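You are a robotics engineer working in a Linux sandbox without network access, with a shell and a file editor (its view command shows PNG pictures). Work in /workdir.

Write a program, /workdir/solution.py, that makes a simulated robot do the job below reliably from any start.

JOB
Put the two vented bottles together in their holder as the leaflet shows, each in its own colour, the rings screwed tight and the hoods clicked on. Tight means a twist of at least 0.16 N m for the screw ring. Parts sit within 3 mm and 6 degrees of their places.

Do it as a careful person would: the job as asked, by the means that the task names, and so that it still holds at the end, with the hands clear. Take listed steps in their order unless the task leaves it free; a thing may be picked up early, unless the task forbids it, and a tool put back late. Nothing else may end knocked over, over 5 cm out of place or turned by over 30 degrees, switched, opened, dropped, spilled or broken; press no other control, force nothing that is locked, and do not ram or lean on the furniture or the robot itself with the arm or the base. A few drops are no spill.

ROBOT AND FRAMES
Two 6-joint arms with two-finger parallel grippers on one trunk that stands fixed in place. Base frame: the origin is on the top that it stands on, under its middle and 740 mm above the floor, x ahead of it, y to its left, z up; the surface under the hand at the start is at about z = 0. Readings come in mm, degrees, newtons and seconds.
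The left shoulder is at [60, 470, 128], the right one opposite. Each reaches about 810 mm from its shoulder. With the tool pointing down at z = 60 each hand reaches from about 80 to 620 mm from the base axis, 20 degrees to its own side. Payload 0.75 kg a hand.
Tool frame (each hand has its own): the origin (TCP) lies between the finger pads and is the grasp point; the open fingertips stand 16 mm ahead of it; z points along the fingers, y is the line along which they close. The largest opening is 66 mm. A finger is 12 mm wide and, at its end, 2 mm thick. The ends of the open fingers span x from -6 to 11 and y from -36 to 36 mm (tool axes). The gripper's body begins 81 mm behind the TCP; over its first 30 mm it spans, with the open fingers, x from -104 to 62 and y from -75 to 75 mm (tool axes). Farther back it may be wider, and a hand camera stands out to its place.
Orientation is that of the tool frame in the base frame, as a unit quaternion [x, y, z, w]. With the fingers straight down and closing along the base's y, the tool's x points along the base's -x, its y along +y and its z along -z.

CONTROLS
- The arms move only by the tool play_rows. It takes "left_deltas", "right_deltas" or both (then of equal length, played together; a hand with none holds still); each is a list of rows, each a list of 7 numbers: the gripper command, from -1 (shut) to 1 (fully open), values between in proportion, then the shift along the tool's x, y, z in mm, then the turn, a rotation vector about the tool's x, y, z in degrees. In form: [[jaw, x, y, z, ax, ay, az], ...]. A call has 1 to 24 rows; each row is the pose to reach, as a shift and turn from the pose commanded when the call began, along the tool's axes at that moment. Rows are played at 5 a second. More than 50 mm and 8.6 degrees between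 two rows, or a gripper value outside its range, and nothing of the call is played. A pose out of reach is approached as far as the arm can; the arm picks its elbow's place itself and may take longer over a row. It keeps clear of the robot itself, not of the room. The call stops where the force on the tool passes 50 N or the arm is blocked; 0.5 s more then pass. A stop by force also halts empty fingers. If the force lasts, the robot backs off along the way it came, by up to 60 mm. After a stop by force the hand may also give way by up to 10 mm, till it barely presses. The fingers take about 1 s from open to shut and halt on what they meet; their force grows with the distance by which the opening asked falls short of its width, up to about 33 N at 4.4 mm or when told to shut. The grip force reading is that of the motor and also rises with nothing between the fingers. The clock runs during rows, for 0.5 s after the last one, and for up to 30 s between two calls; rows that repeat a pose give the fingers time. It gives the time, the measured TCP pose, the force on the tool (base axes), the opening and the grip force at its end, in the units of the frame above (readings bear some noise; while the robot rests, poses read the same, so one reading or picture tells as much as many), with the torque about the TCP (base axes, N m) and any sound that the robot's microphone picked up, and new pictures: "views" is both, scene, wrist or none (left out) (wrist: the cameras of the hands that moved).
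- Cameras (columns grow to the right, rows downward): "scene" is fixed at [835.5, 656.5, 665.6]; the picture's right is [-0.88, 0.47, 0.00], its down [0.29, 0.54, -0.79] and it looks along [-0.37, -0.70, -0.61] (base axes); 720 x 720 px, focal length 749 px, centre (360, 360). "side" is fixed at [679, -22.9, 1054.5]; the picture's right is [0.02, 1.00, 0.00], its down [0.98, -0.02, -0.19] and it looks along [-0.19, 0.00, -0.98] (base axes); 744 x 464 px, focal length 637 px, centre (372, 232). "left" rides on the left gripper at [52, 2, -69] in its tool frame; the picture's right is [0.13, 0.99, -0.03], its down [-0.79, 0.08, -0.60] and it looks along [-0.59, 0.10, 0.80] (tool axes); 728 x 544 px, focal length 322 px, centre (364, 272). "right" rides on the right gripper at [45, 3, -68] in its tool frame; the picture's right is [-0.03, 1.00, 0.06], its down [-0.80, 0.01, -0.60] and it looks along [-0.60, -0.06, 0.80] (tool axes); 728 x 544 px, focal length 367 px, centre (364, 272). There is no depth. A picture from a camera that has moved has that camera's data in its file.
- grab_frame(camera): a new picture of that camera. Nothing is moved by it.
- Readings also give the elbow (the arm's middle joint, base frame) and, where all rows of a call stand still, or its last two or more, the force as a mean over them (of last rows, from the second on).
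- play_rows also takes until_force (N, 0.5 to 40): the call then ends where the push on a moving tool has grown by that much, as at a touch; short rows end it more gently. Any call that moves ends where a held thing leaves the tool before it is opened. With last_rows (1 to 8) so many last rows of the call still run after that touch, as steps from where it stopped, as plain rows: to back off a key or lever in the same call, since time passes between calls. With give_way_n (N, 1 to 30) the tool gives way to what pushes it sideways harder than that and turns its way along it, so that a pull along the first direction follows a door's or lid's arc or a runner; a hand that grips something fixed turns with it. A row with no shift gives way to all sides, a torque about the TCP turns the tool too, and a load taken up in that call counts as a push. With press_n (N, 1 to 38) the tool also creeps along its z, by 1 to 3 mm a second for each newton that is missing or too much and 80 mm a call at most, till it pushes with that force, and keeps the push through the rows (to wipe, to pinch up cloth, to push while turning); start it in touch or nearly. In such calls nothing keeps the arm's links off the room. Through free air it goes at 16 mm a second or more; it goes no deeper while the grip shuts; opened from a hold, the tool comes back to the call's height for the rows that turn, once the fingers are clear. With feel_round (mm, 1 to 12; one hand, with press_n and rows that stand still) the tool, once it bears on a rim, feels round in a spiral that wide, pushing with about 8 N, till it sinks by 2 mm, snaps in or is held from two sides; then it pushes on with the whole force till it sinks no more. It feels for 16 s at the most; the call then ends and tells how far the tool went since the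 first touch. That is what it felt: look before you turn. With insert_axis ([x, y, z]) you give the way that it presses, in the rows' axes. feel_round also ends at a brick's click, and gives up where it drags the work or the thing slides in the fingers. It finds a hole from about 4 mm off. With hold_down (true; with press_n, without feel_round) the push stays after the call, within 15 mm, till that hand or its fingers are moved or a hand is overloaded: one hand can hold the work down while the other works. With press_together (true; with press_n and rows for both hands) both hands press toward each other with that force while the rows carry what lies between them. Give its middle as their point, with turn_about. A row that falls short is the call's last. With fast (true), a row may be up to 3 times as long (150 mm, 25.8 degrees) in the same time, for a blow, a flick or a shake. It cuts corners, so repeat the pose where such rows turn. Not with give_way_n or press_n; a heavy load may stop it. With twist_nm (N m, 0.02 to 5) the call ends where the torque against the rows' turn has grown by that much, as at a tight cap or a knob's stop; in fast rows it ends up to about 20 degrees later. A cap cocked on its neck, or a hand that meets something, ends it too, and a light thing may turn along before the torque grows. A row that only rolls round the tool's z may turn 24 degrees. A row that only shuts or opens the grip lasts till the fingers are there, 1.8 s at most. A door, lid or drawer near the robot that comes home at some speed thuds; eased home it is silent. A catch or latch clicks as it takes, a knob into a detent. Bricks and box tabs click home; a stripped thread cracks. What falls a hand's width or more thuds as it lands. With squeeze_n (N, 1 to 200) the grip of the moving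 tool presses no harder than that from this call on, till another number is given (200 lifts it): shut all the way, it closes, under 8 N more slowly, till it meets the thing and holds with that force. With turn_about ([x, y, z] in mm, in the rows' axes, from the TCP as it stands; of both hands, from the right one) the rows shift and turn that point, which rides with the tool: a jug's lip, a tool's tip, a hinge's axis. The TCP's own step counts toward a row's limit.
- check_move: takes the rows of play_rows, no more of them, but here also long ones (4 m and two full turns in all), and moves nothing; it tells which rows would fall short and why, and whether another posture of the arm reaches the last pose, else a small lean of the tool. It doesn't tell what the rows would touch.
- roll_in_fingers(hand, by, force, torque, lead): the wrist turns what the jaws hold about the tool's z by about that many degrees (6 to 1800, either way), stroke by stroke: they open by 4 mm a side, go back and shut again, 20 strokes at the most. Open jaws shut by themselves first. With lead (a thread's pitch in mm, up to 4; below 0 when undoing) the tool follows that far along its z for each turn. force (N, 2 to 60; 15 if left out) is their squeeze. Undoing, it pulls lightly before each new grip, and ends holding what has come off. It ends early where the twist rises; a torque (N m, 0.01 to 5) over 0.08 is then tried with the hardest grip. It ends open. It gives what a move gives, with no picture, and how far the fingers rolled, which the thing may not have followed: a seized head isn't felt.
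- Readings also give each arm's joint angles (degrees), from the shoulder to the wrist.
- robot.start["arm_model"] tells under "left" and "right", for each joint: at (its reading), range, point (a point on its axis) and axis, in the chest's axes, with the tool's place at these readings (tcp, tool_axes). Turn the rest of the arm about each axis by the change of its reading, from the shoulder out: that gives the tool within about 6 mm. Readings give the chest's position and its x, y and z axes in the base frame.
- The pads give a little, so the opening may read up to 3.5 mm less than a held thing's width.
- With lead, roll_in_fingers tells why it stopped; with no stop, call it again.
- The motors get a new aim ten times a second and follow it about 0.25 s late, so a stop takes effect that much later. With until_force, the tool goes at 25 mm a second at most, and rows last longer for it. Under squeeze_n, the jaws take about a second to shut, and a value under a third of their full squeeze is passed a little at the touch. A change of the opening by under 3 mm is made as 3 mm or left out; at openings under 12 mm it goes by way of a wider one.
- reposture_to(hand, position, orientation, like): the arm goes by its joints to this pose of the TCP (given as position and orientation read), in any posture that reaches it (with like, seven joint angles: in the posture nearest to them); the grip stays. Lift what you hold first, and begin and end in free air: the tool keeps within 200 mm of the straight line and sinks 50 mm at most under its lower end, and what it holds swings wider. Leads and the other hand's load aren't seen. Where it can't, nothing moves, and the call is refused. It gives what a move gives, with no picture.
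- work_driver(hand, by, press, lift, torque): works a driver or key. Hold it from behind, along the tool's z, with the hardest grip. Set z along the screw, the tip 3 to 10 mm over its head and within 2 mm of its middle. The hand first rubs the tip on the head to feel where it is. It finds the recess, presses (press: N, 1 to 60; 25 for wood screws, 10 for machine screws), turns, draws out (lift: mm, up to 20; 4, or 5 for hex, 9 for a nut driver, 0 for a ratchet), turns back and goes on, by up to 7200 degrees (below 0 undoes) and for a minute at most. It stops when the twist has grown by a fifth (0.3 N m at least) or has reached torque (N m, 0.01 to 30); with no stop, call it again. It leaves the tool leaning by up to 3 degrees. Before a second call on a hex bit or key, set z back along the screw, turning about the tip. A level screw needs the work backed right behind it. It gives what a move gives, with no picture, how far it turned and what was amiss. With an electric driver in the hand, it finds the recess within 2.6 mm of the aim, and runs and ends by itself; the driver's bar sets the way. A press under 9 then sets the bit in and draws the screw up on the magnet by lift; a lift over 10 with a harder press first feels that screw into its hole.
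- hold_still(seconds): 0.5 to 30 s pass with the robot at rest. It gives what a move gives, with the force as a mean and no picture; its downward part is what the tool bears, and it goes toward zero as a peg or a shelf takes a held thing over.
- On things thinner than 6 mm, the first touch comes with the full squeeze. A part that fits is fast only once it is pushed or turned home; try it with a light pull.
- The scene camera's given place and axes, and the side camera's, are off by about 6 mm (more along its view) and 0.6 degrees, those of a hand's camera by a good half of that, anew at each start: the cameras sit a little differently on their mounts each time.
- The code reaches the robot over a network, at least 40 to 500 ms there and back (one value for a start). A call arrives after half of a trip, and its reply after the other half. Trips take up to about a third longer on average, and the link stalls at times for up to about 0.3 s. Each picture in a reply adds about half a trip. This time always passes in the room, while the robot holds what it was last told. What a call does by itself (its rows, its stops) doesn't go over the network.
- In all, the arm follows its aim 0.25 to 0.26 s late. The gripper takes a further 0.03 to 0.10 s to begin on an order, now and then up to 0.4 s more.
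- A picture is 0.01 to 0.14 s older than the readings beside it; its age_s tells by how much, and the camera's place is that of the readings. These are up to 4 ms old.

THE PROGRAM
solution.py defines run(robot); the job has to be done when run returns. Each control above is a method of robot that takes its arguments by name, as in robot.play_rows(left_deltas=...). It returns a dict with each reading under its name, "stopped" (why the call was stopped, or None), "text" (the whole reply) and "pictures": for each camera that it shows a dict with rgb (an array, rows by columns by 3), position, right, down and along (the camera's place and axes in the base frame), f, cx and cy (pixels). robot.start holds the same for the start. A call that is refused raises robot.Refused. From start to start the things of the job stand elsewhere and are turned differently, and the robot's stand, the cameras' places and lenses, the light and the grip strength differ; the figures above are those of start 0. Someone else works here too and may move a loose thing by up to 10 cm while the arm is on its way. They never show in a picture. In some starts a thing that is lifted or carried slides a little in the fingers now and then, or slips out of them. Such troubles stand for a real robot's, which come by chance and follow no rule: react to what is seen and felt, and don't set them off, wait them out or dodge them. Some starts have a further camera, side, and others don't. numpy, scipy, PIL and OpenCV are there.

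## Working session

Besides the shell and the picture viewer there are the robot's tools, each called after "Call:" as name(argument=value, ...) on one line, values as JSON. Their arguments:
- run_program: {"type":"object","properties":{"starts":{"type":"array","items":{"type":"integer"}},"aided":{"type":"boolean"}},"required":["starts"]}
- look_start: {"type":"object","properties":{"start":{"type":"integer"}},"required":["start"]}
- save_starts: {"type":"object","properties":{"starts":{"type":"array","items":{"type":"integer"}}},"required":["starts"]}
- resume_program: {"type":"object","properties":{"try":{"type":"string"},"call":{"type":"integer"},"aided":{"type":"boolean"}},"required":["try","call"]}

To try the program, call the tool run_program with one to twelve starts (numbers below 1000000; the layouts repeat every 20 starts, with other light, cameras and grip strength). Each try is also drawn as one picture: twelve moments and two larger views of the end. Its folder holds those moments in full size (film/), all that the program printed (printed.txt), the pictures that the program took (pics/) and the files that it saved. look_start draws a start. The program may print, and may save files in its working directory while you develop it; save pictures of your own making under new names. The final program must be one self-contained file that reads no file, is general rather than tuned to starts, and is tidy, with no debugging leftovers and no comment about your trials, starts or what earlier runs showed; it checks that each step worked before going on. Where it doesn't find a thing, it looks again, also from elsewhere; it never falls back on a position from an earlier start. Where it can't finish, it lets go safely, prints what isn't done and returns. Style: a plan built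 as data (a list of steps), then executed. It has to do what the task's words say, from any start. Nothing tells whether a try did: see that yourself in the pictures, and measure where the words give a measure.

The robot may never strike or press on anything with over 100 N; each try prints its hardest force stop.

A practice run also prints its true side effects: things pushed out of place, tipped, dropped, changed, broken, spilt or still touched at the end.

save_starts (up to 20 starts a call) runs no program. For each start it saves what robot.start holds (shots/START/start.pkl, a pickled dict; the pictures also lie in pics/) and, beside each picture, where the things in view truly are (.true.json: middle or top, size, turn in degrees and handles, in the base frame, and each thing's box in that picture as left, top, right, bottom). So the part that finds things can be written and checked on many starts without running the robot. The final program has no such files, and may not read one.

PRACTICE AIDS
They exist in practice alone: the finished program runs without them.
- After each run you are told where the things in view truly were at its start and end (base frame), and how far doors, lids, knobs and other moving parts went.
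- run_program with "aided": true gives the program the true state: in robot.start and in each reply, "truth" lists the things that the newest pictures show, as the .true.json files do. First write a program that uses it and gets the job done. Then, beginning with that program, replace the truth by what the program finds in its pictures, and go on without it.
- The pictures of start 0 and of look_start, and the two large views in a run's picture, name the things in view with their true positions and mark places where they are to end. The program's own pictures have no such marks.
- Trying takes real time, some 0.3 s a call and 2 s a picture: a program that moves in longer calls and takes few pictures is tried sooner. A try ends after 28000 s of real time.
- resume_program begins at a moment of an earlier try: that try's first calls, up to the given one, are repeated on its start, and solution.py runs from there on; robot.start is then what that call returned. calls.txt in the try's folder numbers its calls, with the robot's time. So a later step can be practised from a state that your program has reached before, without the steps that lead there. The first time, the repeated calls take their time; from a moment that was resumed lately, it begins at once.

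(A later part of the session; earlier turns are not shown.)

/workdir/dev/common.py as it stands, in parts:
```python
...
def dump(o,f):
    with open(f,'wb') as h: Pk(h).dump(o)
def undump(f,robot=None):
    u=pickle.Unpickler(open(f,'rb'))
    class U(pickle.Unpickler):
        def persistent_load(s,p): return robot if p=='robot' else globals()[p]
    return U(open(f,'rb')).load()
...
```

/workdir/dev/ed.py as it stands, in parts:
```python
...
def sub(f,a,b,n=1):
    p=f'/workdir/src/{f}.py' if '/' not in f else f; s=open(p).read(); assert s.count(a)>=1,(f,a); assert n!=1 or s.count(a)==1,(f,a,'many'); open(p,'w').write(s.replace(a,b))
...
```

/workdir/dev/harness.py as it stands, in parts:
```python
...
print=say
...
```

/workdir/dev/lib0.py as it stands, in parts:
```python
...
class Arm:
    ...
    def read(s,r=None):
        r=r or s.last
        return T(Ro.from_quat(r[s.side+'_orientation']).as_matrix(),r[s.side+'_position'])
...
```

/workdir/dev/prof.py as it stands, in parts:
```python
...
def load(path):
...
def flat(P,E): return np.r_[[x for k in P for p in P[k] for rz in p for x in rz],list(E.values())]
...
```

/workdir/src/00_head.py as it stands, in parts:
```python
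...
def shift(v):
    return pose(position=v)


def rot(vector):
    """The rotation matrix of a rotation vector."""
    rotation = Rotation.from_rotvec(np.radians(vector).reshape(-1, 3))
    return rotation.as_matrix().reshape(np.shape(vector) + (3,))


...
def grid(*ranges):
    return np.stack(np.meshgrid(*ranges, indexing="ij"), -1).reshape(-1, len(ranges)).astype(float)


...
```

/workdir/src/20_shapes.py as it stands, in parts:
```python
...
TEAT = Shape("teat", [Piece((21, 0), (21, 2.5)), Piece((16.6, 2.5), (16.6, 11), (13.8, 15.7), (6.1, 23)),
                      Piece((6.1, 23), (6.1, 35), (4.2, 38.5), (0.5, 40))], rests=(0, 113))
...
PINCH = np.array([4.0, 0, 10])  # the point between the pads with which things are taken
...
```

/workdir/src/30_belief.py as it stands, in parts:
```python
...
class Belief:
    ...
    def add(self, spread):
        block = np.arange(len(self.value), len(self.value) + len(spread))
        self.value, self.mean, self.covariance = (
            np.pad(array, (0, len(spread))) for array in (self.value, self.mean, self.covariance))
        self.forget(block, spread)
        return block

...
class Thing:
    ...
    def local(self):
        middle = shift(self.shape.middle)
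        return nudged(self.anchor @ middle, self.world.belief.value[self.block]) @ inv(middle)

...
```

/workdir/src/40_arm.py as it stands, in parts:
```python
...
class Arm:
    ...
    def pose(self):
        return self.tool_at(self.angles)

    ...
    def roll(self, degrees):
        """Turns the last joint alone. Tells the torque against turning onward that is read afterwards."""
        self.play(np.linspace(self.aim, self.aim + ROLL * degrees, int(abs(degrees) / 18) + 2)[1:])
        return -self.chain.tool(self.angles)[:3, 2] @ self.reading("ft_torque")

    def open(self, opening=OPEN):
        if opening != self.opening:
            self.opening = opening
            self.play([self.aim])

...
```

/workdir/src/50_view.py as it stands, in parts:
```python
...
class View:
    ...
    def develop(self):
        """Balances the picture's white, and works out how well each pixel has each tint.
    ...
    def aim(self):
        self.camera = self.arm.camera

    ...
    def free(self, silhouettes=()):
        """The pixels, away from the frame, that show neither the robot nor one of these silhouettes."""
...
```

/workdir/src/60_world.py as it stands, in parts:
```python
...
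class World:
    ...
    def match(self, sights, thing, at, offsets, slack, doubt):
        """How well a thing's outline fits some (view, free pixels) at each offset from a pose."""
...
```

```bash
cd /workdir && cat src/80_job.py
```

```text
# ---------------------------------------------------------------- the job

ROUND = spin(Z, np.arange(0, 360, 15))


@dataclass
class Grip:
    """How a thing is held: the height of the pads on it, its width there, and the fingers' settings."""

    height: float
    width: float
    opening: float
    squeeze: float
    most_lean: float = 180
    lift: float = 20

    def tools(self, scale):
        """The tool poses in the thing's frame, one for each lean from its axis. From the side they reach deeper."""
        leans = np.arange(-self.most_lean, self.most_lean + 1, 10)
        pinches = Z * self.height * scale - 3 * np.outer(np.sin(np.radians(leans)) ** 3, X)
        return shift(pinches) @ spin(Y, leans) @ DOWN @ shift(-PINCH)


@dataclass
class Seat:
    """Where a part goes, and how it gets there."""

    height: float  # of its foot over the bottle's
    entry: float  # how far above its place it has to be lined up
    clear: float  # how far above its place it can move sideways
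    lip: float = 0  # the height on it of the edge that has to fit
    drop: float = -7  # how far above its place the hand aims at the lowest


GRIPS = {BOTTLE: Grip(64, 53, OPEN, 20), VENT: Grip(83, 23, 33, 15, 80, lift=58), TEAT: Grip(12, 29, 58, 8, 80),
         RING: Grip(10.5, 52, OPEN, 25), HOOD: Grip(11.5, 49, OPEN, 15), HOLDER: Grip(22, 4, 22, 25, 30)}
STEM = Grip(48, 7.4, 30, 15)  # for turning a vent over
PRESS = Grip(48, 14, 14, 0, 20)  # the fingertips just over a hood
SEATS = {BOTTLE: Seat(0, 31, 44), VENT: Seat(27.5, 12, 84, 66.5), TEAT: Seat(101.5, 18, 30),
         RING: Seat(96.5, 14, 57), HOOD: Seat(107, 11, 47, drop=3)}
THREAD = 5.5  # how far the ring goes down as it is screwed on
TIGHT = 0.16  # N m
REACH = 540  # how far from its shoulder an arm works at ease with the fingers straight down


class Stack:
    """One well of the holder, with the arm on its side and the parts that go there."""

    def __init__(self, world, arm, colour):
        self.world, self.arm = world, arm
        self.twists, self.clicked = [], False
        self.parts = {shape: max((part for part in world.parts if part.shape is shape),
                                 key=lambda part: (part.tint == colour, arm.sign * part.middle[1]))
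                      for shape in SEATS}

    @property
    def well(self):
        return np.array([self.arm.sign * WELL_OFFSET, 0, WELL_FLOOR]) * self.world.scale

    @property
    def seated(self):
        return [part for shape, part in self.parts.items() if self.has(shape)]

    @property
    def tight(self):
        """Whether the twist on the ring was read once well above what is asked, or often just above it."""
        return ramp(np.array(self.twists), TIGHT, 1.25 * TIGHT).sum() >= 1

    def base(self, shape):
        return self.world.holder if shape is BOTTLE else self.parts[BOTTLE]

    def seat(self, shape):
        height = SEATS[shape].height - THREAD * (shape is RING and bool(self.twists))
        return self.base(shape).pose @ shift(self.well if shape is BOTTLE else Z * height * self.world.scale)

    def has(self, shape):
        return self.parts[shape].seen and self.parts[shape].parent is self.base(shape)

    def fits(self, part):
        """Whether a part is in its place, give or take what the cameras can't tell; if held, whether it will drop in."""
        miss, lip = inv(self.seat(part.shape)) @ part.pose, Z * SEATS[part.shape].lip * part.scale
        slack = 2 if part.parent in self.world.arms else 1
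        return norm((apply(miss, lip) - lip) / (1, 1, slack)) < 4 and tilt(miss) < 7 * slack


class Job:
    """The things that the robot can do to the bottles."""

    def __init__(self, robot):
        self.world = World(robot)
        self.planner = Planner(self.world)
        self.stacks, self.home, self.reach = {}, None, REACH
        self.fumbled = self.inspected = False

    # ------------------------------------------------------------ looking

    def survey(self):
        """Looks round, finds all things and reads from the leaflet which colour goes where."""
        world, views = self.world, []
        for arm in world.arms:
            arm.jump(lookout(arm, 0))
        for arm, index in itertools.product(world.arms, range(len(LOOKOUTS))):
            arm.follow(arm.route(arm.angles, lookout(arm, index)))
            views.append(View(arm, world.other(arm)))
        world.calibrate(views)
        for arm, tray in zip(world.arms, world.trays):
            views += self.planner.circle(arm, tray.pose[:3, 3]) if tray.seen else []
        world.discover(views)
        for thing in world.things:
            self.find(thing)
        colours = world.read_leaflet(views)
        if not colours:
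            raise Trouble("the leaflet can't be read")
        self.stacks = {arm.side: Stack(world, arm, colour) for arm, colour in zip(world.arms, colours)}
        self.home = world.holder.pose

    def find(self, thing):
        """Looks for a lost thing: round where it was, and then all over the table."""
        world = self.world
        places = list(grid((330, 560), (-480, -240, 0, 240, 480), [0]))
        if thing.parent:
            last = thing.middle * (1, 1, 0)
            places = [last, *sorted(places, key=lambda place: norm(place - last))]
        for place in places:
            if thing.seen:
                return
            views = self.planner.circle(world.left if place[1] > 0 else world.right, place)
            for least, toppled in ((0.7, False), (0.55, True)) if views else ():
                world.search(views, [thing], least, toppled)
        if not thing.seen:
            raise Trouble(f"the {thing} is not to be found")

    def watch(self, thing, *arms):
        """Looks again, and makes sure that a thing is still about where it was."""
        world, before = self.world, thing.middle
        thing.shake()
        world.search(world.look(*arms), [thing if thing.parent is world.table else world.holder], 0.7)
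        if not thing.known or norm(thing.middle - before) > 6:
            raise Trouble(f"the {thing} has moved")

    def inspect(self):
        """Checks what shows of the finished bottles, with the hands away from them."""
        self.find(self.world.holder)
        for stack in self.stacks.values():
            self.withdraw()
            self.confirm(stack.parts[HOOD], stack)
        self.withdraw()
        self.inspected = True

    def confirm(self, part, stack):
        """Makes sure that a part sits in its place: from all sides, if the first looks leave doubt."""
        world = self.world
        self.find(world.holder)
        lean = 0.7 if part.shape is BOTTLE else 3
        part.attach(stack.base(part.shape), stack.seat(part.shape), (2, 2, 2, lean, lean, 0.1))
        for _ in range(2):
            part.shake()
            world.look(*world.arms)
        if part.known and part.evidence.support > 0.45 and stack.fits(part):
            return
        self.find(world.holder)
        views = self.planner.circle(stack.arm, part.middle)
        part.attach(part.parent, stack.seat(part.shape), (4, 4, 4, 6, 6, 0.1))
        world.update(views, WIDE)
        if part.evidence.support < 0.4 or not stack.fits(part):
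            world.lay(part, stack.seat(part.shape))
            part.seen = False
            world.search(views, [part], 0.55, toppled=True)
            raise Trouble(f"the {part} does not sit in its place")

    # ------------------------------------------------------------ taking and leaving

    def choose(self, part, grip, places, lift, ignore=()):
        """The arm and the tool pose with which a part is best taken to get to one of some places."""
        tools, ignore = grip.tools(part.scale)[:, None], [*self.world.arms, part, *ignore]
        grasps = part.pose @ ROUND @ tools
        costs = np.array([self.planner.handling(arm, grasps, grip, grip.lift, ignore)
                          + self.planner.handling(arm, places @ tools, grip, lift, ignore).min(1, keepdims=True)
                          for arm in self.world.arms]) + 200 * abs(grasps[..., :3, 0] @ self.world.astride(part))
        side, *grasp = np.unravel_index(costs.argmin(), costs.shape)
        return (self.world.arms[side], grasps[tuple(grasp)]) if np.isfinite(costs.min()) else None

    def close_in(self, thing, grip, arm, tool):
        """Brings the fingers round a thing, guided by the camera."""
        local = inv(thing.pose) @ tool
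        self.planner.park(self.world.other(arm))
        arm.open()
        self.planner.travel(arm, arm.nearest(tool @ shift(-Z * STANDOFF)))
        self.watch(thing, arm)
        arm.move(thing.pose @ shift(Z * 3) @ local @ shift(-Z * 24))
        self.watch(thing, arm)
        arm.open(grip.opening)
        arm.move(thing.pose @ local, pace=10)
        arm.settle(thing.pose @ local, PINCH)

    def grasp(self, thing, grip, arm, tool):
        self.close_in(thing, grip, arm, tool)
        if abs(arm.shut(grip.squeeze) - grip.width * thing.scale) > 5:
            raise Trouble(f"the fingers missed the {thing}")

    def pick(self, part, grip, arm, tool):
        """Takes a part up. The pads centre it and square it up between them."""
        self.grasp(part, grip, arm, tool)
        held, inward = shift(Z * grip.height * part.scale), self.world.astride(part)
        (x, _, z), position = (inv(arm.pose) @ part.pose @ held)[:3, 2:].T
        local = shift(position * (1, 0, 1)) @ spin(Y, np.degrees(np.arctan2(x, z))) @ inv(held)
        part.attach(arm, arm.pose @ local, HELD)
        arm.held = part
        if inward.any():
            self.pry(arm, inward)
        arm.move(shift(Z * grip.lift) @ arm.pose, pace=10)

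    def pry(self, arm, inward):
        """Levers the held part off a tray's rim, but leaves it there if it is stuck fast."""
        part, at, axis = arm.held, arm.held.pose, np.cross(Z, inward)
        edge = shift(at[:3, 3] + inward * part.shape.radius * part.scale)
        arm.move(edge @ spin(axis, 10) @ inv(edge) @ arm.pose, free=False)
        if axis @ arm.reading("ft_torque") < -0.5:
            self.world.lay(part, at)
            self.let_go(arm, OPEN)
            raise Trouble(f"the {part} is stuck fast on the tray's rim")

    def let_go(self, arm, opening):
        arm.held, back = None, arm.pose @ shift(-Z * STANDOFF)
        arm.relax()
        arm.open(opening)
        arm.move(arm.tool_at(arm.nearest(back)), pace=12)

    def spots(self, part):
        """Poses in which to leave a part on the roomiest spot of each tray, for each tilt from the best on."""
        others = cKDTree(np.concatenate([thing.points(thing.pose)[:, :2] for thing in self.world.in_sight
                                         if thing is not part]))
        floor = grid(np.arange(-80, 81, 10), np.arange(-45, 46, 10), [TRAY_FLOOR]) * part.scale
        spots = [points[others.query(points[:, :2])[0].argmax()]
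                 for points in (apply(tray.pose, floor) for tray in self.world.trays)]
        for rest in (76, 45, 20) if part.shape is VENT else (0, 35, 90):
            yield np.concatenate([shift(spot) @ ROUND @ part.shape.resting(rest, part.scale) @ spin(Z, turn)
                                  for spot in spots for turn in (0, 180)])

    def set_down(self, arm, grip):
        """Leaves the held part on a tray."""
        part = arm.held
        for spots in self.spots(part):
            costs = self.planner.handling(arm, spots @ inv(part.local), grip, 20, [part])
            if np.isfinite(costs.min()):
                break
        tool = spots[cheapest(costs, f"set the {part} down")] @ inv(part.local)
        self.planner.travel(arm, arm.nearest(shift(Z * 20) @ tool))
        arm.move(tool, pace=5, free=False)
        self.world.lay(part, part.pose)
        part.seen = False
        self.let_go(arm, grip.opening)

    def turn_over(self, part):
        """Takes a part anyhow, and sets it down so that it is easier to take."""
        grip = STEM if part.shape is VENT else GRIPS[part.shape]
        for spots in self.spots(part):
            if choice := self.choose(part, grip, spots, 20):
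                self.pick(part, grip, *choice)
                return self.set_down(part.parent, grip)
        raise Trouble(f"no posture to take the {part}")

    # ------------------------------------------------------------ putting together

    def fit(self, side, shape):
        """Puts a part in its place, and checks that it sits there. After two failures it is taken up anew."""
        world, stack = self.world, self.stacks[side]
        part, grip, self.inspected = stack.parts[shape], GRIPS[shape], False
        stack.clicked = False
        if self.fumbled:
            self.withdraw()
        self.fumbled = part.parent in world.arms
        self.find(world.holder)
        self.find(part)
        if part.parent is world.table and not stack.fits(part):
            choice = self.choose(part, grip, stack.seat(shape) @ ROUND, SEATS[shape].clear, stack.seated)
            if not choice:
                return self.turn_over(part)
            self.pick(part, grip, *choice)
            stack.twists = stack.twists if shape is HOOD else []
        if (arm := part.parent) in world.arms:
            self.put(arm, stack)
            world.lay(part, part.pose)
            self.let_go(arm, grip.opening)
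        if shape in (TEAT, RING):
            stack.parts[VENT if shape is TEAT else TEAT].covered = True
        self.confirm(part, stack)

    def put(self, arm, stack):
        """Carries the held part over its seat, lines it up by the cameras and lowers it in."""
        world, part = self.world, arm.held
        seat, lip = SEATS[part.shape], Z * SEATS[part.shape].lip * part.scale
        world.look(arm)
        tools = stack.seat(part.shape) @ ROUND @ inv(part.local)
        costs = self.planner.handling(arm, tools, GRIPS[part.shape], seat.clear, [part, *stack.seated])
        turn = ROUND[cheapest(costs, f"seat the {part}")]

        def over(height):
            return stack.seat(part.shape) @ shift(Z * height * part.scale) @ turn @ inv(part.local)

        def look():
            for thing in stack.seated[-1:]:
                thing.shake()
            self.watch(world.holder, *world.arms)

        self.planner.travel(arm, arm.nearest(over(seat.clear)))
        for height in (seat.clear, seat.entry):
            arm.move(over(height), pace=12)
            look()
            arm.settle(over(height), apply(part.local, lip))
        for height in np.maximum((seat.entry - 15, -3, -7), seat.drop):
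            if (inv(stack.seat(part.shape)) @ part.pose)[2, 3] > 1:
                arm.inch(over(height), apply(part.local, lip), free=False)
        look()
        if not stack.fits(part):
            raise Trouble(f"the {part} does not go in")

    def tighten(self, side):
        """Screws a ring down till the twist shows that it is tight.

        Pressed into its well, the bottle turns along only at a twist that grows with the pressure.
        """
        world, stack = self.world, self.stacks[side]
        arm, ring, grip = stack.arm, stack.parts[RING], GRIPS[RING]

        def around(roll):
            centre = apply(ring.pose, Z * (grip.height * ring.scale + PINCH[2] - 1))
            return pointing(centre, bearing(centre - arm.chain.shoulder), 0, roll + arm.offsets[5])

        def twist():
            return np.mean([arm.roll(13) for _ in range(3)])

        self.find(world.holder)
        self.close_in(ring, grip, arm, around(-160))
        drag = np.mean([twist(), twist()])
        for stroke in range(5):
            arm.roll(-160 - arm.angles[5])
            self.watch(ring, arm)
            arm.settle(around(-160), PINCH)
            at = arm.pose
            arm.shut(200)
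            arm.push(at, 20)
            arm.roll(190 if stroke > 1 else 300)
            for force in (20, 31, 41, 44) if stroke > 1 else ():
                arm.push(at, force)
                stack.twists.append(twist() - drag)
                if stack.twists[-1] > 1.5 * TIGHT:
                    break
            arm.relax()
            ring.attach(ring.parent, shift(Z * (arm.pose[2, 3] - at[2, 3])) @ ring.pose, (0.5, 0.5, 1.5, 1, 1, 0.1))
            arm.open()
            arm.move(shift(-Z * 4) @ arm.pose, pace=4, free=False)  # strips off a ring that clings to a finger
            ring.shake(3)
            world.look(arm)
            arm.settle(around(arm.angles[5]), PINCH)
            if stack.tight:
                break
        self.let_go(arm, OPEN)
        self.confirm(ring, stack)

    def click(self, side):
        """Presses a hood down with the fingertips, harder and harder, until it is heard to snap on."""
        world, stack = self.world, self.stacks[side]
        arm, hood = stack.arm, stack.parts[HOOD]

        def snapped():
            return any("snap" in hand.heard for hand in world.arms)

        if not snapped():
            self.find(world.holder)
            tools = hood.pose @ ROUND @ PRESS.tools(hood.scale)[:, None]
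            costs = self.planner.awkwardness(arm, approach(tools, PRESS), [*world.arms, *stack.seated])
            self.close_in(hood, PRESS, arm, tools[cheapest(costs, f"press the {hood}")])
            at = arm.pose
            arm.move(shift(-Z * 5) @ at, pace=3, free=False)
            for force in (10, 18, 26, 34, 42):
                if not snapped():
                    arm.push(at, force)
            self.let_go(arm, PRESS.opening + 6)
            arm.open()
        stack.clicked = snapped()
        world.left.heard = world.right.heard = ""
        if not stack.clicked:
            self.confirm(hood, stack)

    # ------------------------------------------------------------ moving the holder

    def stretch(self, at):
        """How far the arms have to reach to their wells, with the holder at a pose."""
        return np.max([norm((apply(at, stack.well) - stack.arm.chain.shoulder)[..., :2], axis=-1)
                       for stack in self.stacks.values()], 0)

    def within_reach(self):
        return self.stretch(self.world.holder.pose) < self.reach or all(stack.tight for stack in self.stacks.values())

    def at_home(self):
        off = gap(self.home, self.world.holder.pose)
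        return norm(off[:2]) < 40 and abs(off[5]) < 22

    def berth(self):
        """The best place to work on the holder that it can be slid to."""
        world, now = self.world, self.world.holder.pose
        x, y, yaw = grid(np.arange(350, 460, 6), np.arange(-36, 37, 6), np.arange(74, 107, 4)).T
        ways = np.c_[x - now[0, 3], y - now[1, 3], np.zeros((len(x), 3)), yaw - bearing(now[:3, 0])]
        plate = grid(np.linspace(-105, 105, 13), np.linspace(-48, 48, 6), [2]) * world.scale
        loose = [thing for thing in world.in_sight if thing.parent is world.table and thing is not world.holder]
        room = np.array([[thing.distance(points).min(-1) for thing in loose]
                         for share in np.linspace(0, 1, 7) for points in [apply(nudged(now, ways * share), plate)]])
        cost = ((self.stretch(nudged(now, ways)) - REACH + 10).clip(0) + 0.15 * norm(ways * (1, 1, 0, 0, 0, 4), axis=1)
                + ((14 - room[-1]).clip(0) + np.where(room.min(0) > np.minimum(room[0] - 1, 6), 0, np.inf)).sum(0))
        return nudged(now, ways[cheapest(cost, "slide the holder")])

    def slide(self, homeward):
        """Slides the holder by the wall of an empty well, or else walks it a step by a bottle."""
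        world, holder = self.world, self.world.holder
        self.withdraw()
        self.find(holder)
        goal, grip = self.home if homeward else self.berth(), GRIPS[HOLDER]
        holds = [shift(stack.well * X) @ ROUND @ shift(Y * WELL_WALL * world.scale * sign)
                 for stack in self.stacks.values() for sign in (-1, 1) if not stack.has(BOTTLE)]
        if not holds:
            wells = np.array([stack.well for stack in self.stacks.values()])
            ways = (apply(goal, wells) - apply(holder.pose, wells)) * (1, 1, 0)
            ahead, behind = np.argsort(norm(ways, axis=1))
            goal = shift(ways[behind] - unit(ways[behind]) * max(norm(ways[ahead]) - 40, 0)) @ holder.pose
            holds, grip = [shift(wells[behind]) @ ROUND], GRIPS[BOTTLE]
        grasps = (np.array(holds)[:, :, None] @ grip.tools(world.scale)).reshape(-1, 4, 4)
        costs = [0.5 * norm(apply(grasps, PINCH)[:, :2], axis=1) + self.planner.sliding(arm, grasps, grip, goal)
                 for arm in world.arms]
        side, grasp = cheapest(costs, "slide the holder")
        arm, self.inspected = world.arms[side], False
        self.grasp(holder, grip, arm, holder.pose @ grasps[grasp])
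        local = inv(holder.pose) @ arm.pose
        arm.move(shift(Z) @ goal @ local, pace=8, free=False)
        world.lay(holder, arm.pose @ inv(local))
        self.reach = self.reach if homeward else max(self.reach, self.stretch(goal)) + 6
        self.let_go(arm, grip.opening)
        self.withdraw()
        holder.seen = False
        world.search(world.look(*world.arms), [holder], 0.75)
        self.find(holder)

    # ------------------------------------------------------------ getting clear

    def recover(self):
        """Brings both hands into free air after some trouble, and notes what they have lost."""
        for arm in self.world.arms:
            part = arm.held
            if part and arm.lost_hold():
                self.world.lay(part, part.pose)
                arm.held, part.seen = None, False
            arm.relax()
            if not arm.held:
                arm.open(min(arm.reading("width") + 18, OPEN))
            if arm.pose[2, 3] < 190:
                arm.follow(arm.rise(arm.angles, 200 - arm.pose[2, 3]), free=False)
            if not arm.aim_known:
                arm.jump(arm.angles)

    def withdraw(self):
        """Leaves whatever is still held on a tray, and takes both hands out of the way."""
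        for arm in self.world.arms:
            if arm.held:
                self.set_down(arm, GRIPS[arm.held.shape])
            self.planner.park(arm)
            arm.open()
```

```bash
cd /workdir && cat src/90_plan.py; cat dev/harness.py dev/e9.py dev/e13.py dev/ed.py dev/load.py dev/brief.sh
```

```text
# ---------------------------------------------------------------- the plan

@dataclass
class Step:
    """What is to be done, how it is done, and how to tell that it is."""

    text: str
    act: Callable
    done: Callable
    tries: int = 8


def plan(job):
    """The steps, in the leaflet's order."""

    def seated(side, shape):
        return job.stacks[side].has(shape)

    def tight(side):
        return job.stacks[side].tight

    def clicked(side):
        return job.stacks[side].clicked

    steps = [Step("find the parts and read the leaflet", job.survey, lambda: job.stacks, tries=2),
             Step("bring the holder within reach", partial(job.slide, homeward=False), job.within_reach)]
    for shape, side in itertools.product(SEATS, ("right", "left")):
        steps.append(Step(f"fit the {side} {shape.name}", partial(job.fit, side, shape), partial(seated, side, shape)))
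        if shape is RING:
            steps.append(Step(f"screw the {side} ring tight", partial(job.tighten, side), partial(tight, side)))
        if shape is HOOD:
            steps.append(Step(f"click the {side} hood on", partial(job.click, side), partial(clicked, side)))
    return steps + [Step("slide the holder back", partial(job.slide, homeward=True), job.at_home),
                    Step("check the bottles with the hands clear", job.inspect, lambda: job.inspected)]


def attempt(robot, act):
    """Does something, and tells whether that went without trouble."""
    try:
        act()
    except (Trouble, robot.Refused) as trouble:
        print("Trouble:", trouble)
        return False
    return True


def execute(robot, job, steps):
    """Always goes on with the first step that isn't done, as long as it has tries left."""
    while (step := next((step for step in steps if not step.done()), None)) and step.tries:
        step.tries -= 1
        if not attempt(robot, step.act):
            any(attempt(robot, job.recover) for _ in range(3))
    if step:
        attempt(robot, job.withdraw)
        print("Not done:", "; ".join(step.text for step in steps if not (job.stacks and step.done())))
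    else:
        print("Both bottles are put together in the holder.")


def run(robot):
    job = Job(robot)
    execute(robot, job, plan(job))
# ---- dev harness: logs, overlays, checkpoints
ST=int(re.search(r'start(\d+)',os.getcwd()).group(1)); LOGF=open('my.txt','w'); os.makedirs('dbg',exist_ok=True); RESUME=None; SPY=None
def say(*a): LOGF.write('%d '%SPY.n+' '.join(map(str,a))+'\n'); LOGF.flush()
print=say
class Spy:
    def __init__(s,robot): s.r=robot; s.start=robot.start; s.t0=time.time(); s.Refused=robot.Refused; s.n=0; s.T={}; s.t=0
    def __getattr__(s,name):
        def f(**k):
            s.n+=1; r=getattr(s.r,name)(**k); s.t=r.get('t',s.t)
            if name=='grab_frame': s.T[k['camera']]=r.get('truth',[])
            s.last=r.get('truth',[]); REPLIES.append((s.n,name,{k:v for k,v in r.items() if k not in('pictures','text','truth')},[(NAME.get(t['name']),t['centre'],t['tilt']) for t in s.last if t['name'] in NAME]))
            ex=[l for l in r['text'].split('\n') if not l.startswith(('left_','right_','chest','t:','left joints','right joints','taken','stops so far'))]
            if ex or r['stopped']: say('   #',name,ex,r['stopped'])
            return {k:v for k,v in r.items() if k!='truth'}
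        return f
def wrap(cls,name):
    def deco(f):
        old=getattr(cls,name); setattr(cls,name,lambda *a,**k:f(old,*a,**k))
    return deco
@wrap(World,'update')
def _(old,w,views,*a,**k):
    T=[t for c in {v.arm.side for v in views} for t in SPY.T[c]]; lean=[copy.copy(v) for v in views]; was=w.in_sight
    for v in lean: v.rgb=v.tints=v.fringes=None
    dump((w,lean,T),'dbg/look%04d.pkl'%SPY.n); old(w,views,*a,**k)
    ims=[overlay(w,v,1 if len(views)<3 else .5) for v in views]; cols=min(5,len(ims)); ims+=[ims[0]*0]*(-len(ims)%cols)
    cv2.imwrite('dbg/look%04d.jpg'%SPY.n,np.vstack([np.hstack(ims[i:i+cols]) for i in range(0,len(ims),cols)]))
    low=min((v.arm for v in views),key=lambda a:abs(a.pose[1,3]))
    near=sorted((x for x in was if x.evidence.shown>.1 or x.parent in w.arms),key=lambda x:norm(x.middle-low.pose[:3,3]))[:3 if len(views)<4 else 14]
    say('  look',low.side[0],*['%s%s %.1f/%.2f [%s]'%('' if x.seen else 'LOST ',x.shape.name[:3],x.evidence.shown,x.evidence.support,v3(x.middle-t['centre'])+' t%.0f/%d'%(tilt(x.pose),t['tilt']) if t else '') for x in near for t in [true_of(T,x)]])
@wrap(World,'trial')
def _(old,w,views,x,at):
    m,sa=old(w,views,x,at)
    if m>.35: say('    trial',x,'%.2f'%m,(views[0].camera@sa)[:3,3].round(),'t%.0f'%tilt(views[0].camera@sa),len(views))
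    return m,sa
@wrap(Arm,'shut')
def _(old,a,*k):
    r=old(a,*k); say('  shut',a.side[0],r,'lean %.0f'%(180-tilt(a.pose)),a.angles.round().astype(int)); return r
@wrap(Arm,'settle')
def _(old,a,target,*k,**kw):
    n=SPY.n; g0=gap(target@shift(k[0]),a.pose@shift(k[0])); old(a,target,*k,**kw)
    say('  settle',SPY.n-n,v3(g0[:3]),'->',v3(gap(target@shift(k[0]),a.pose@shift(k[0]))[:5]))
PLAYS=[]; REPLIES=[]; TW=[]
@wrap(Arm,'roll')
def _(old,a,d):
    r=old(a,d)
    if d==13: TW.append('%.0f'%(r*100))
    return r
@wrap(Arm,'push')
def _(old,a,at,f):
    old(a,at,f); TW.append('[%d:%.0f]'%(f,a.reading('wrist_force')[2]))
@wrap(Job,'let_go')
def _(old,*a):
    if TW: say('  twist',*TW); TW.clear()
    old(*a)
@wrap(Arm,'follow')
def _(old,a,path,free=True):
    q0,trim=a.angles,a.trim.copy(); old(a,path,free); PLAYS.append((SPY.n,a.side,free,q0,np.array(path),a.aim,a.angles,trim,str(a.held)))
@wrap(Stack,'fits')
def _(old,s,part):
    r=old(s,part); m=inv(s.seat(part.shape))@part.pose; lip=Z*SEATS[part.shape].lip*part.scale
    if norm(m[:3,3])<40: say('  fits' if r else '  MISFIT',part,v3(apply(m,lip)-lip),'t%.1f'%tilt(m),'%.1f/%.2f'%(part.evidence.shown,part.evidence.support))
    return r
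def run(robot):
    global SPY
    SPY=Spy(robot)
    try: experiment(SPY)
    except Exception: say(traceback.format_exc())
    pickle.dump(PLAYS,open('plays.pkl','wb')); pickle.dump(REPLIES,open('replies.pkl','wb'))
    import resource; say('END t=%.0f wall=%.0f cpu=%.0f mem=%d'%(SPY.t,time.time()-SPY.t0,time.process_time(),resource.getrusage(0).ru_maxrss/1024))
def load_job(robot):
    if not RESUME: return Job(robot)
    job=undump('/workdir/runs/%s/dbg/job%04d.pkl'%RESUME,robot); robot.n=RESUME[1]; return job
LOST=[]
def experiment(robot):
    job=load_job(robot); steps=plan(job)
    def logged(text,act):
        dump(job,'dbg/job%04d.pkl'%robot.n); say('==',text,'t=%.0f wall=%.0f'%(robot.t,time.time()-robot.t0))
        if time.time()-robot.t0>3300: raise SystemError('too long')
        try: act()
        except Trouble as t:
            LOST.append('not to be found' in str(t))
            if sum(LOST)>1: raise SystemError(str(t))
            raise
    for s in steps: s.act=partial(logged,s.text,s.act)
    execute(robot,job,steps)

LOST=[]
def experiment(robot):
    job=load_job(robot); steps=plan(job)
    def logged(text,act):
        dump(job,'dbg/job%04d.pkl'%robot.n); say('==',text,'t=%.0f wall=%.0f'%(robot.t,time.time()-robot.t0))
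        if time.time()-robot.t0>3300: raise SystemError('too long')
        try: act()
        except Trouble as t:
            LOST.append('not to be found' in str(t))
            if sum(LOST)>1: raise SystemError(str(t))
            raise
    for s in steps: s.act=partial(logged,s.text,s.act)
    execute(robot,job,steps)

RNG=np.random.default_rng(ST); DROPS={(ST%10),(ST*3+5)%10}; CARRY=[0]; DONE=set()
@wrap(Arm,'follow')
def _(old,a,path,free=True):
    p=a.held
    if p and id(p) not in DONE and norm(a.tool_at(path[-1])[:2,3]-a.pose[:2,3])>60:
        DONE.add(id(p)); CARRY[0]+=1
        if CARRY[0]-1 in DROPS:
            k=int(RNG.uniform(.05,.8)*len(path))+1; old(a,path[:k],False); w=a.reading('width'); say('DROP',p,p.middle.round())
            a.open(min(66,w+10)); a.play([a.aim]*3); a.opening=0; a.play([a.aim]*8)
            say('DROPPED',[(t['centre'],t['tilt']) for t in SPY.last if NAME.get(t['name'])==p.shape.name]); a.aim_known=False
            raise Trouble('the held thing left the tool')
    old(a,path,free)
import re
def sub(f,a,b,n=1):
    p=f'/workdir/src/{f}.py' if '/' not in f else f; s=open(p).read(); assert s.count(a)>=1,(f,a); assert n!=1 or s.count(a)==1,(f,a,'many'); open(p,'w').write(s.replace(a,b))
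def func(f,name,new):
    "replace a whole def (method or function) by new text"
    p=f'/workdir/src/{f}.py' if '/' not in f else f; s=open(p).read(); ms=list(re.finditer(r'^( *)def %s\(.*?(?=\n\n+(?: {0,4}(?:def |class |@|# ---)|[A-Z_]+.* = )|\n*\Z)'%name,s,re.S|re.M)); assert len(ms)==1,(f,name,len(ms)); m=ms[0]
    open(p,'w').write(s[:m.start()]+new.strip('\n')+s[m.end():] if new.strip() else s[:m.start()].rstrip('\n')+s[m.end():])
import glob,os
os.environ['OPENBLAS_NUM_THREADS']='1'
for f in sorted(glob.glob('/workdir/src/*.py'))+['/workdir/dev/common.py']: exec(compile(open(f).read(),f,'exec'))
def sheet(ims,cols,name='v/a.png'):
    ims=list(ims); ims+=[ims[0]*0]*(-len(ims)%cols); cv2.imwrite('/workdir/'+name,np.vstack([np.hstack(ims[i:i+cols]) for i in range(0,len(ims),cols)]))
def moment(run,call):
    "world before the look that ended at this call, its views, and the truth"
    w,views,T=undump(min(glob.glob(f'/workdir/runs/{run}/dbg/look*.pkl'),key=lambda f:abs(int(f[-8:-4])-call)))
    for v in views: v.develop()
    return w,views,T
#!/bin/bash
# brief.sh RUN : one line per step that was repeated / trouble
for d in /workdir/runs/$1_start*; do echo "--- $(basename $d)"; grep -v '  look\|trial\|settle\|  shut\|  fits\| twist\|heard: snap' $d/my.txt | cut -c1-${2:-150} | awk '/ == /{k=$0; sub(/^[0-9]+ == /,"",k); sub(/ t=.*/,"",k); if(k==last&&k!~/back/)print; last=k; next}{print}'; done
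```

```bash
cd /workdir && cat dev/carry.py dev/common.py; cat dev/rep.py dev/seg.sh dev/pics.py dev/crop.py; df -h /workdir | tail -1; du -sh runs
```

```text
"carry.py RUNGLOB [shape]: replays each look with a held part; error of the part relative to holder/bottle, before -> after"
from load import *
import collections
E=collections.defaultdict(list)
for d in sorted(glob.glob('/workdir/runs/'+sys.argv[1])):
    L=open(d+'/my.txt').read().split('\n'); held=False; calls=[]
    for l in L:
        if ' == ' in l: fit='fit the' in l
        if '  shut' in l and fit: held=True
        if 'fits' in l or 'MISFIT' in l or 'Trouble' in l or ' == ' in l: held=False
        if held and '  look' in l: calls.append(int(l.split()[0]))
    for n in calls:
        w,views,T=undump(d+'/dbg/look%04d.pkl'%n); arm=next((a for a in w.arms if a.held),None)
        if not arm or len(views)<2 or (sys.argv[2:] and arm.held.shape.name not in sys.argv[2:]): continue
        for v in views: v.develop(); v.aim()
        p=arm.held; l0=p.local
        if 'old' in os.environ: [w.follow_load(v) for v in views if v.arm.held]
        else: w.follow_load(arm,views)
        jump=norm(gap(l0,p.local)); w.update(views,WIDE)
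        t=true_of(T,p); ref=min((x for x in w.in_sight if x is not p and true_of(T,x)),key=lambda x:norm(x.middle-p.middle))
        e=p.middle-t['centre']-(ref.middle-true_of(T,ref)['centre']); E[p.shape.name].append(norm(e[:2]))
        if jump>.5 or norm(e)>3.5: print(d[-11:],n,p,'jump %.0f'%jump,'err',v3(e),'t%.0f/%d'%(tilt(p.pose),t['tilt']),'%.2f'%p.evidence.support)
print({k:'%d rms %.2f'%(len(v),np.sqrt(np.mean(np.square(v)))) for k,v in E.items()})
import time,pickle,os,re,traceback,warnings,glob,sys
warnings.simplefilter('ignore',DeprecationWarning)
np.set_printoptions(precision=1,suppress=True,linewidth=220,floatmode='fixed')
NAME={'vented bottle':'bottle','vent tube':'vent','latex teat':'teat','screw ring':'ring','bottle hood':'hood','twin bottle holder':'holder','bottle parts tray':'tray','leaflet':'leaflet'}
class Pk(pickle.Pickler):
    def persistent_id(s,o):
        if type(o).__name__=='Spy': return 'robot'
        if isinstance(o,type) and globals().get(o.__name__) is o: return o.__name__
        if isinstance(o,Shape): return o.name.upper()
def dump(o,f):
    with open(f,'wb') as h: Pk(h).dump(o)
def undump(f,robot=None):
    u=pickle.Unpickler(open(f,'rb'))
    class U(pickle.Unpickler):
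        def persistent_load(s,p): return robot if p=='robot' else globals()[p]
    return U(open(f,'rb')).load()
def overlay(w,v,k=1,things=None):
    v.aim(); im=cv2.resize(np.ascontiguousarray(v.rgb.clip(0,255).astype(np.uint8)[...,::-1]),None,fx=k,fy=k,interpolation=cv2.INTER_CUBIC if k>1 else cv2.INTER_AREA)
    S=[s for t in w.in_sight for s in v.silhouettes(t,t.pose)]; free=v.free()
    cs,_=cv2.findContours(cv2.resize(free.astype(np.uint8),None,fx=k,fy=k),cv2.RETR_LIST,cv2.CHAIN_APPROX_SIMPLE); cv2.drawContours(im,cs,-1,(255,0,255),1)
    for o in [o for t in things or w.in_sight for o,_ in v.outlines(t,t.pose,S).values()]+[v.fingertips()]:
        if len(o.points)<2: continue
        m,q=v.measure(o,3)
        for p,a,b in zip(v.project(o.points)[0],m,q):
            if v.shows(p,free) or o.tint=="dark": cv2.circle(im,((p+.5)*k-.5).round().astype(int).tolist(),0 if k<.7 else 1,(0,255,0) if abs(a)<1.5 and b>.5 else (0,0,255),-1)
    return im
def v3(v): return ','.join('%.1f'%x for x in v)
def true_of(T,x):
    c=[t for t in T if NAME.get(t['name'])==x.shape.name]
    return min(c,key=lambda t:norm(t['centre']-x.middle)) if c else None
"rep.py RUN a b side shapes.. : readings and truth per call"
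import pickle,sys,numpy as np
run,a,b,s=sys.argv[1],int(sys.argv[2]),int(sys.argv[3]),{'l':'left','r':'right'}[sys.argv[4]]
I=lambda v:','.join('%.0f'%x for x in v)
for n,name,r,T in pickle.load(open(f'/workdir/runs/{run}/replies.pkl','rb')):
    if a<=n<=b and name!='grab_frame':
        p=r[s+'_position']; near=[min((t for t in T if t[0]==k),key=lambda t:np.linalg.norm(np.subtract(t[1],p)[:2]),default=None) for k in sys.argv[5:]]
        print(n,'t%.1f'%r['t'],I(p),'F',I(r[s+'_wrist_force']),'w',r[s+'_width'],*['%s %s t%d'%(t[0][:3],I(t[1]),t[2]) for t in near if t])
#!/bin/bash
awk -v a=$2 -v b=$3 '$1>=a&&$1<=b' /workdir/runs/$1/my.txt | cut -c1-${4:-150}
"pics.py RUN cols scale call[l|r] ... : overlays -> v/a.png (suffix a/b = first/second half)"
import sys,cv2,numpy as np
run,cols,k=sys.argv[1],int(sys.argv[2]),float(sys.argv[3]); ims=[]
for c in sys.argv[4:]:
    im=cv2.imread(f'/workdir/runs/{run}/dbg/look{int(c.rstrip("ab")):04d}.jpg')
    if im.shape[0]!=544: im=cv2.resize(im,None,fx=2,fy=2)
    parts=[im[:544,i:i+728] for i in range(0,im.shape[1],728)]
    for p in parts[:1] if c[-1]=='a' else parts[1:2] if c[-1]=='b' else parts:
        p=cv2.resize(p,None,fx=k,fy=k,interpolation=cv2.INTER_AREA); cv2.putText(p,c,(4,16),0,.55,(0,255,255),2); ims.append(p)
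ims+=[ims[0]*0]*(-len(ims)%cols); cv2.imwrite('/workdir/v/a.png',np.vstack([np.hstack(ims[i:i+cols]) for i in range(0,len(ims),cols)]))
"crop.py RUN shape cols call[ab].. : zoom on the part nearest the low hand, after the look's fit"
from load import *
run,name,cols=sys.argv[1],sys.argv[2],int(sys.argv[3]); ims=[]
for c in sys.argv[4:]:
    if ':' in c: run,c=c.split(':')
    w,views,T=moment(run,int(c.rstrip('ab'))); w.update(views,WIDE); arm=min(w.arms,key=lambda a:a.pose[2,3])
    x=min((p for p in w.things if p.shape.name==name),key=lambda p:norm(p.middle-arm.pose[:3,3]))
    for v in views[:1] if c[-1]=='a' else views[1:2] if c[-1]=='b' else views:
        P=v.project(x.points(x.pose))[0].clip(0,v.size); m=(P.min(0)+P.max(0))/2; h=max(np.ptp(P,axis=0).max()*.72,25); k=min(190/h,6)
        im=overlay(w,v,k); im=cv2.getRectSubPix(im,(380,380),tuple((m+.5)*k)); cv2.putText(im,c+v.arm.side[0],(4,16),0,.55,(0,255,255),2); ims.append(im)
sheet(ims,cols)
/dev/vda        252G   16G   67G  19% /
14G	runs
```

```bash
cd /workdir && python3 - <<'E'
import sys; sys.path.insert(0,'dev')
from ed import *
sub('80_job','arm.roll(190 if stroke > 1 else 300)','arm.roll(170 if stroke > 1 else 300)')
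E
cat > dev/gain.py <<'E'
"gain.py RUNGLOB part: merit gained by the best jump in follow_load, for each look with a held part"
from load import *
out=[]
for d in sorted(glob.glob('/workdir/runs/'+sys.argv[1]))[int(sys.argv[2])::2]:
    L=open(d+'/my.txt').read().split('\n'); held=False; calls=[]
    for l in L:
        if ' == ' in l: fit='fit the' in l
        if '  shut' in l and fit: held=True
        if 'fits' in l or 'MISFIT' in l or 'Trouble' in l or ' == ' in l: held=False
        if held and '  look' in l: calls.append(int(l.split()[0]))
    for n in calls:
        w,views,T=undump(d+'/dbg/look%04d.pkl'%n); arm=next((a for a in w.arms if a.held),None)
        if not arm: continue
        for v in views: v.develop(); v.aim()
        part, tool, sights = arm.held, arm.pose, [(view, view.free()) for view in sorted(views,key=lambda v:v.arm.side!=arm.side)]
        slides = grid(np.arange(-12, 13), [0], np.arange(-12, 13)) @ tool[:3, :3].T
        turns = grid(np.arange(-32, 33, 4), np.arange(-16, 17, 4)) @ [Y, np.cross(Y, part.local[:3, 2])]
        turned = pose(rot(turns), PINCH) @ shift(-PINCH) @ part.local
        squashed = np.diag([1, 0.92 if part.shape is TEAT else 0.97, 1, 1]) @ turned
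        merit = np.array([[w.match([sight], part, at, slides, 4, 0.1) for at in tool @ squashed] for sight in sights],np.float16)
        out.append((d[-11:],n,part.shape.name,merit))
pickle.dump(out,open('/tmp/gain%s.pkl'%sys.argv[2],'wb'))
E
cd dev; (time python3 gain.py '024_start*' 0 & python3 gain.py '024_start*' 1; wait) 2>&1 | tail -4
```

```text
real	1m25.137s
user	1m22.512s
sys	0m0.832s
```

```bash
cd /workdir/dev && cat > /tmp/g2.py <<'E'
import pickle,numpy as np
norm=np.linalg.norm
def grid(*ranges): return np.stack(np.meshgrid(*ranges, indexing="ij"), -1).reshape(-1, len(ranges)).astype(float)
D=pickle.load(open('/tmp/gain0.pkl','rb'))+pickle.load(open('/tmp/gain1.pkl','rb'))
slides=grid(np.arange(-12,13),np.arange(-12,13)); turns=grid(np.arange(-32,33,4),np.arange(-16,17,4))
doubt=np.add.outer(0.07*np.sqrt(norm(turns,axis=1)),0.035*np.sqrt(norm(slides,axis=1))); z=np.unravel_index(doubt.argmin(),doubt.shape)
print(len(D))
for d,n,name,m in D:
    m=m.astype(float); M=m.sum(0); k=len(m)
    t,s=np.unravel_index(np.argmax(M-doubt*k**.5),doubt.shape)
    t2,s2=np.unravel_index(np.argmax(M-doubt*k-0.1*(doubt>0)),doubt.shape)
    if doubt[t2,s2]: print(d,n,name,k,'turn',turns[t2],'slide',slides[s2],'zero',m[:,z[0],z[1]].round(2),'best',m[:,t2,s2].round(2))
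print(sum(doubt.flat[np.argmax(m.astype(float).sum(0)-doubt*len(m)**.5)]>0 for *_,m in D))
E
python3 /tmp/g2.py
```

```text
274
024_start44 147 bottle 2 turn [0. 0.] slide [-1.  4.] zero [0.79 0.46] best [0.79 0.75]
024_start54 93 bottle 2 turn [0. 0.] slide [-1.  3.] zero [0.78 0.37] best [0.8 0.7]
024_start58 79 bottle 2 turn [0. 0.] slide [-1.  3.] zero [0.74 0.43] best [0.77 0.73]
024_start43 86 bottle 2 turn [0. 0.] slide [-1.  3.] zero [0.72 0.56] best [0.73 0.78]
024_start43 123 bottle 2 turn [0. 0.] slide [-2.  6.] zero [0.81 0.4 ] best [0.77 0.81]
024_start56 82 bottle 2 turn [0. 0.] slide [-1.  2.] zero [0.74 0.45] best [0.78 0.68]
024_start56 117 bottle 2 turn [0. 0.] slide [-1.  2.] zero [0.84 0.53] best [0.83 0.77]
024_start56 252 teat 2 turn [0. 0.] slide [-1.  5.] zero [0.53 0.  ] best [0.56 0.45]
43
```

```bash
cd /workdir/dev && cat > /tmp/g3.py <<'E'
exec(open('/tmp/g2.py').read().split('print(len(D))')[0])
for d,n,name,m in D:
    m=m.astype(float); M=m[0]+m[1:].max(2,keepdims=True,initial=0).sum(0); k=len(m)
    t,s=np.unravel_index(np.argmax(M-doubt*k**.5),doubt.shape); t1,s1=np.unravel_index(np.argmax(m[0]-doubt),doubt.shape)
    if doubt[t,s] or doubt[t1,s1]: print(d,n,name,k,'turn',turns[t],'slide',slides[s],'zero',m[:,z[0],z[1]].round(2),'best',m[:,t,s].round(2),'own only',turns[t1],slides[s1])
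E
python3 /tmp/g3.py; cd ..; dev/seg.sh 024_start43 195 250 170
```

```text
024_start58 515 hood 2 turn [0. 0.] slide [0. 0.] zero [0.57 0.62] best [0.57 0.62] own only [0. 0.] [0. 1.]
024_start43 215 vent 2 turn [ 0. -8.] slide [0. 0.] zero [0.61 0.29] best [0.63 0.62] own only [0. 0.] [0. 0.]
195   look l tra 0.5/0.65 [-5.6,1.0,1.9 t0/0] tea 0.5/0.95 [-6.0,0.5,1.4 t0/0] rin 0.7/0.98 [-5.3,0.5,0.5 t0/0]
198   look l tra 0.3/0.56 [-5.6,1.0,1.9 t0/0] rin 1.0/0.97 [-5.3,0.5,0.5 t0/0] tea 0.4/0.85 [-6.0,0.5,1.4 t0/0]
198     trial blue vent 0.91 [528.0 149.0   6.0] t75 3
202   look l tea 0.8/0.97 [-6.0,0.5,1.3 t0/0] tra 0.4/0.52 [-5.6,1.1,1.9 t0/0] rin 0.9/0.95 [-5.3,0.6,0.6 t0/0]
204   look l tea 0.8/0.96 [-6.0,0.5,1.3 t0/0] rin 0.9/0.95 [-5.3,0.6,0.5 t0/0] ven 1.0/0.97 [-6.1,0.6,0.3 t76/76]
207   settle 1 -0.7,0.5,-1.6 -> 0.2,0.2,-0.7,-0.0,-0.4
208   shut l 21.8 lean 30 [-43 -56  91  33  35 -34]
210   look l ven 0.4/0.75 [3.9,4.6,-2.9 t76/77] rin 0.5/0.93 [-5.3,0.6,0.5 t0/0] tra 0.3/0.57 [-5.6,1.1,1.9 t0/0]
215   look l ven 1.3/0.26 [-14.4,-0.4,-6.1 t0/13] bot 0.9/0.89 [-6.4,2.0,0.1 t0/0] ven 1.8/0.61 [-5.8,0.8,0.3 t1/0]
217   settle 2 -0.7,1.2,-1.6 -> 0.4,0.2,-0.8,-0.4,0.2
218    # play_rows ['stopped in row 7 (left hand): the held thing left the tool; the commanded pose is now the measured one'] stopped in row 7 (left hand): the held thing
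218 Trouble: the left arm stopped: stopped in row 7 (left hand): the held thing left the tool; the commanded pose is now the measured one
223 == fit the left vent t=476 wall=887
225   look l bot 1.0/0.89 [-6.1,0.9,0.2 t0/0] ven 0.6/0.73 [-5.8,0.4,0.4 t1/0] lea 0.2/0.87 [-7.1,1.4,1.4 t0/0]
228   look l bot 1.0/0.96 [-6.2,0.9,0.1 t0/0] tea 0.6/0.99 [-6.0,0.4,1.2 t0/0] hol 0.7/0.95 [-6.7,0.4,2.6 t0/0]
231   look l bot 1.0/0.91 [-6.1,1.1,0.1 t0/0] tea 1.0/1.00 [-6.0,0.4,1.2 t0/0] ven 0.4/0.21 [-5.8,0.4,0.3 t1/0]
231     trial blue vent 0.49 [435.0  33.0  59.0] t44 3
234   look r lea 0.4/0.85 [-7.0,1.4,1.4 t0/0] bot 0.8/1.00 [-6.1,0.9,0.0 t0/0] hol 0.4/0.98 [-6.6,0.2,2.6 t0/0]
237   look r lea 0.1/1.00 [-6.9,1.3,1.5 t0/0] ven 0.7/0.68 [-5.6,0.3,0.3 t1/0] bot 0.9/0.95 [-6.7,0.3,0.0 t1/0]
240   look r lea 0.1/0.95 [-6.9,1.3,1.5 t0/0] ven 0.9/0.77 [-5.7,0.2,0.3 t1/0] bot 0.9/0.90 [-6.7,0.3,0.1 t1/0]
240     trial blue vent 0.37 [438.0  76.0  58.0] t47 3
244   look r ven 0.4/0.96 [-5.7,0.3,0.2 t1/0] bot 1.0/0.97 [-5.9,0.8,0.1 t0/0] hol 0.4/0.97 [-6.3,0.1,2.5 t0/0]
247   look r hol 0.2/0.92 [-6.3,0.1,2.5 t0/0] bot 0.8/1.00 [-5.9,0.7,0.1 t0/0] rin 0.6/0.91 [-5.2,0.5,0.5 t0/0]
250   look r ven 0.6/0.99 [-5.7,0.2,0.2 t1/0] hol 0.3/0.99 [-6.3,0.1,2.5 t0/0] tra 0.3/0.83 [-7.3,-0.3,1.9 t0/0]
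```

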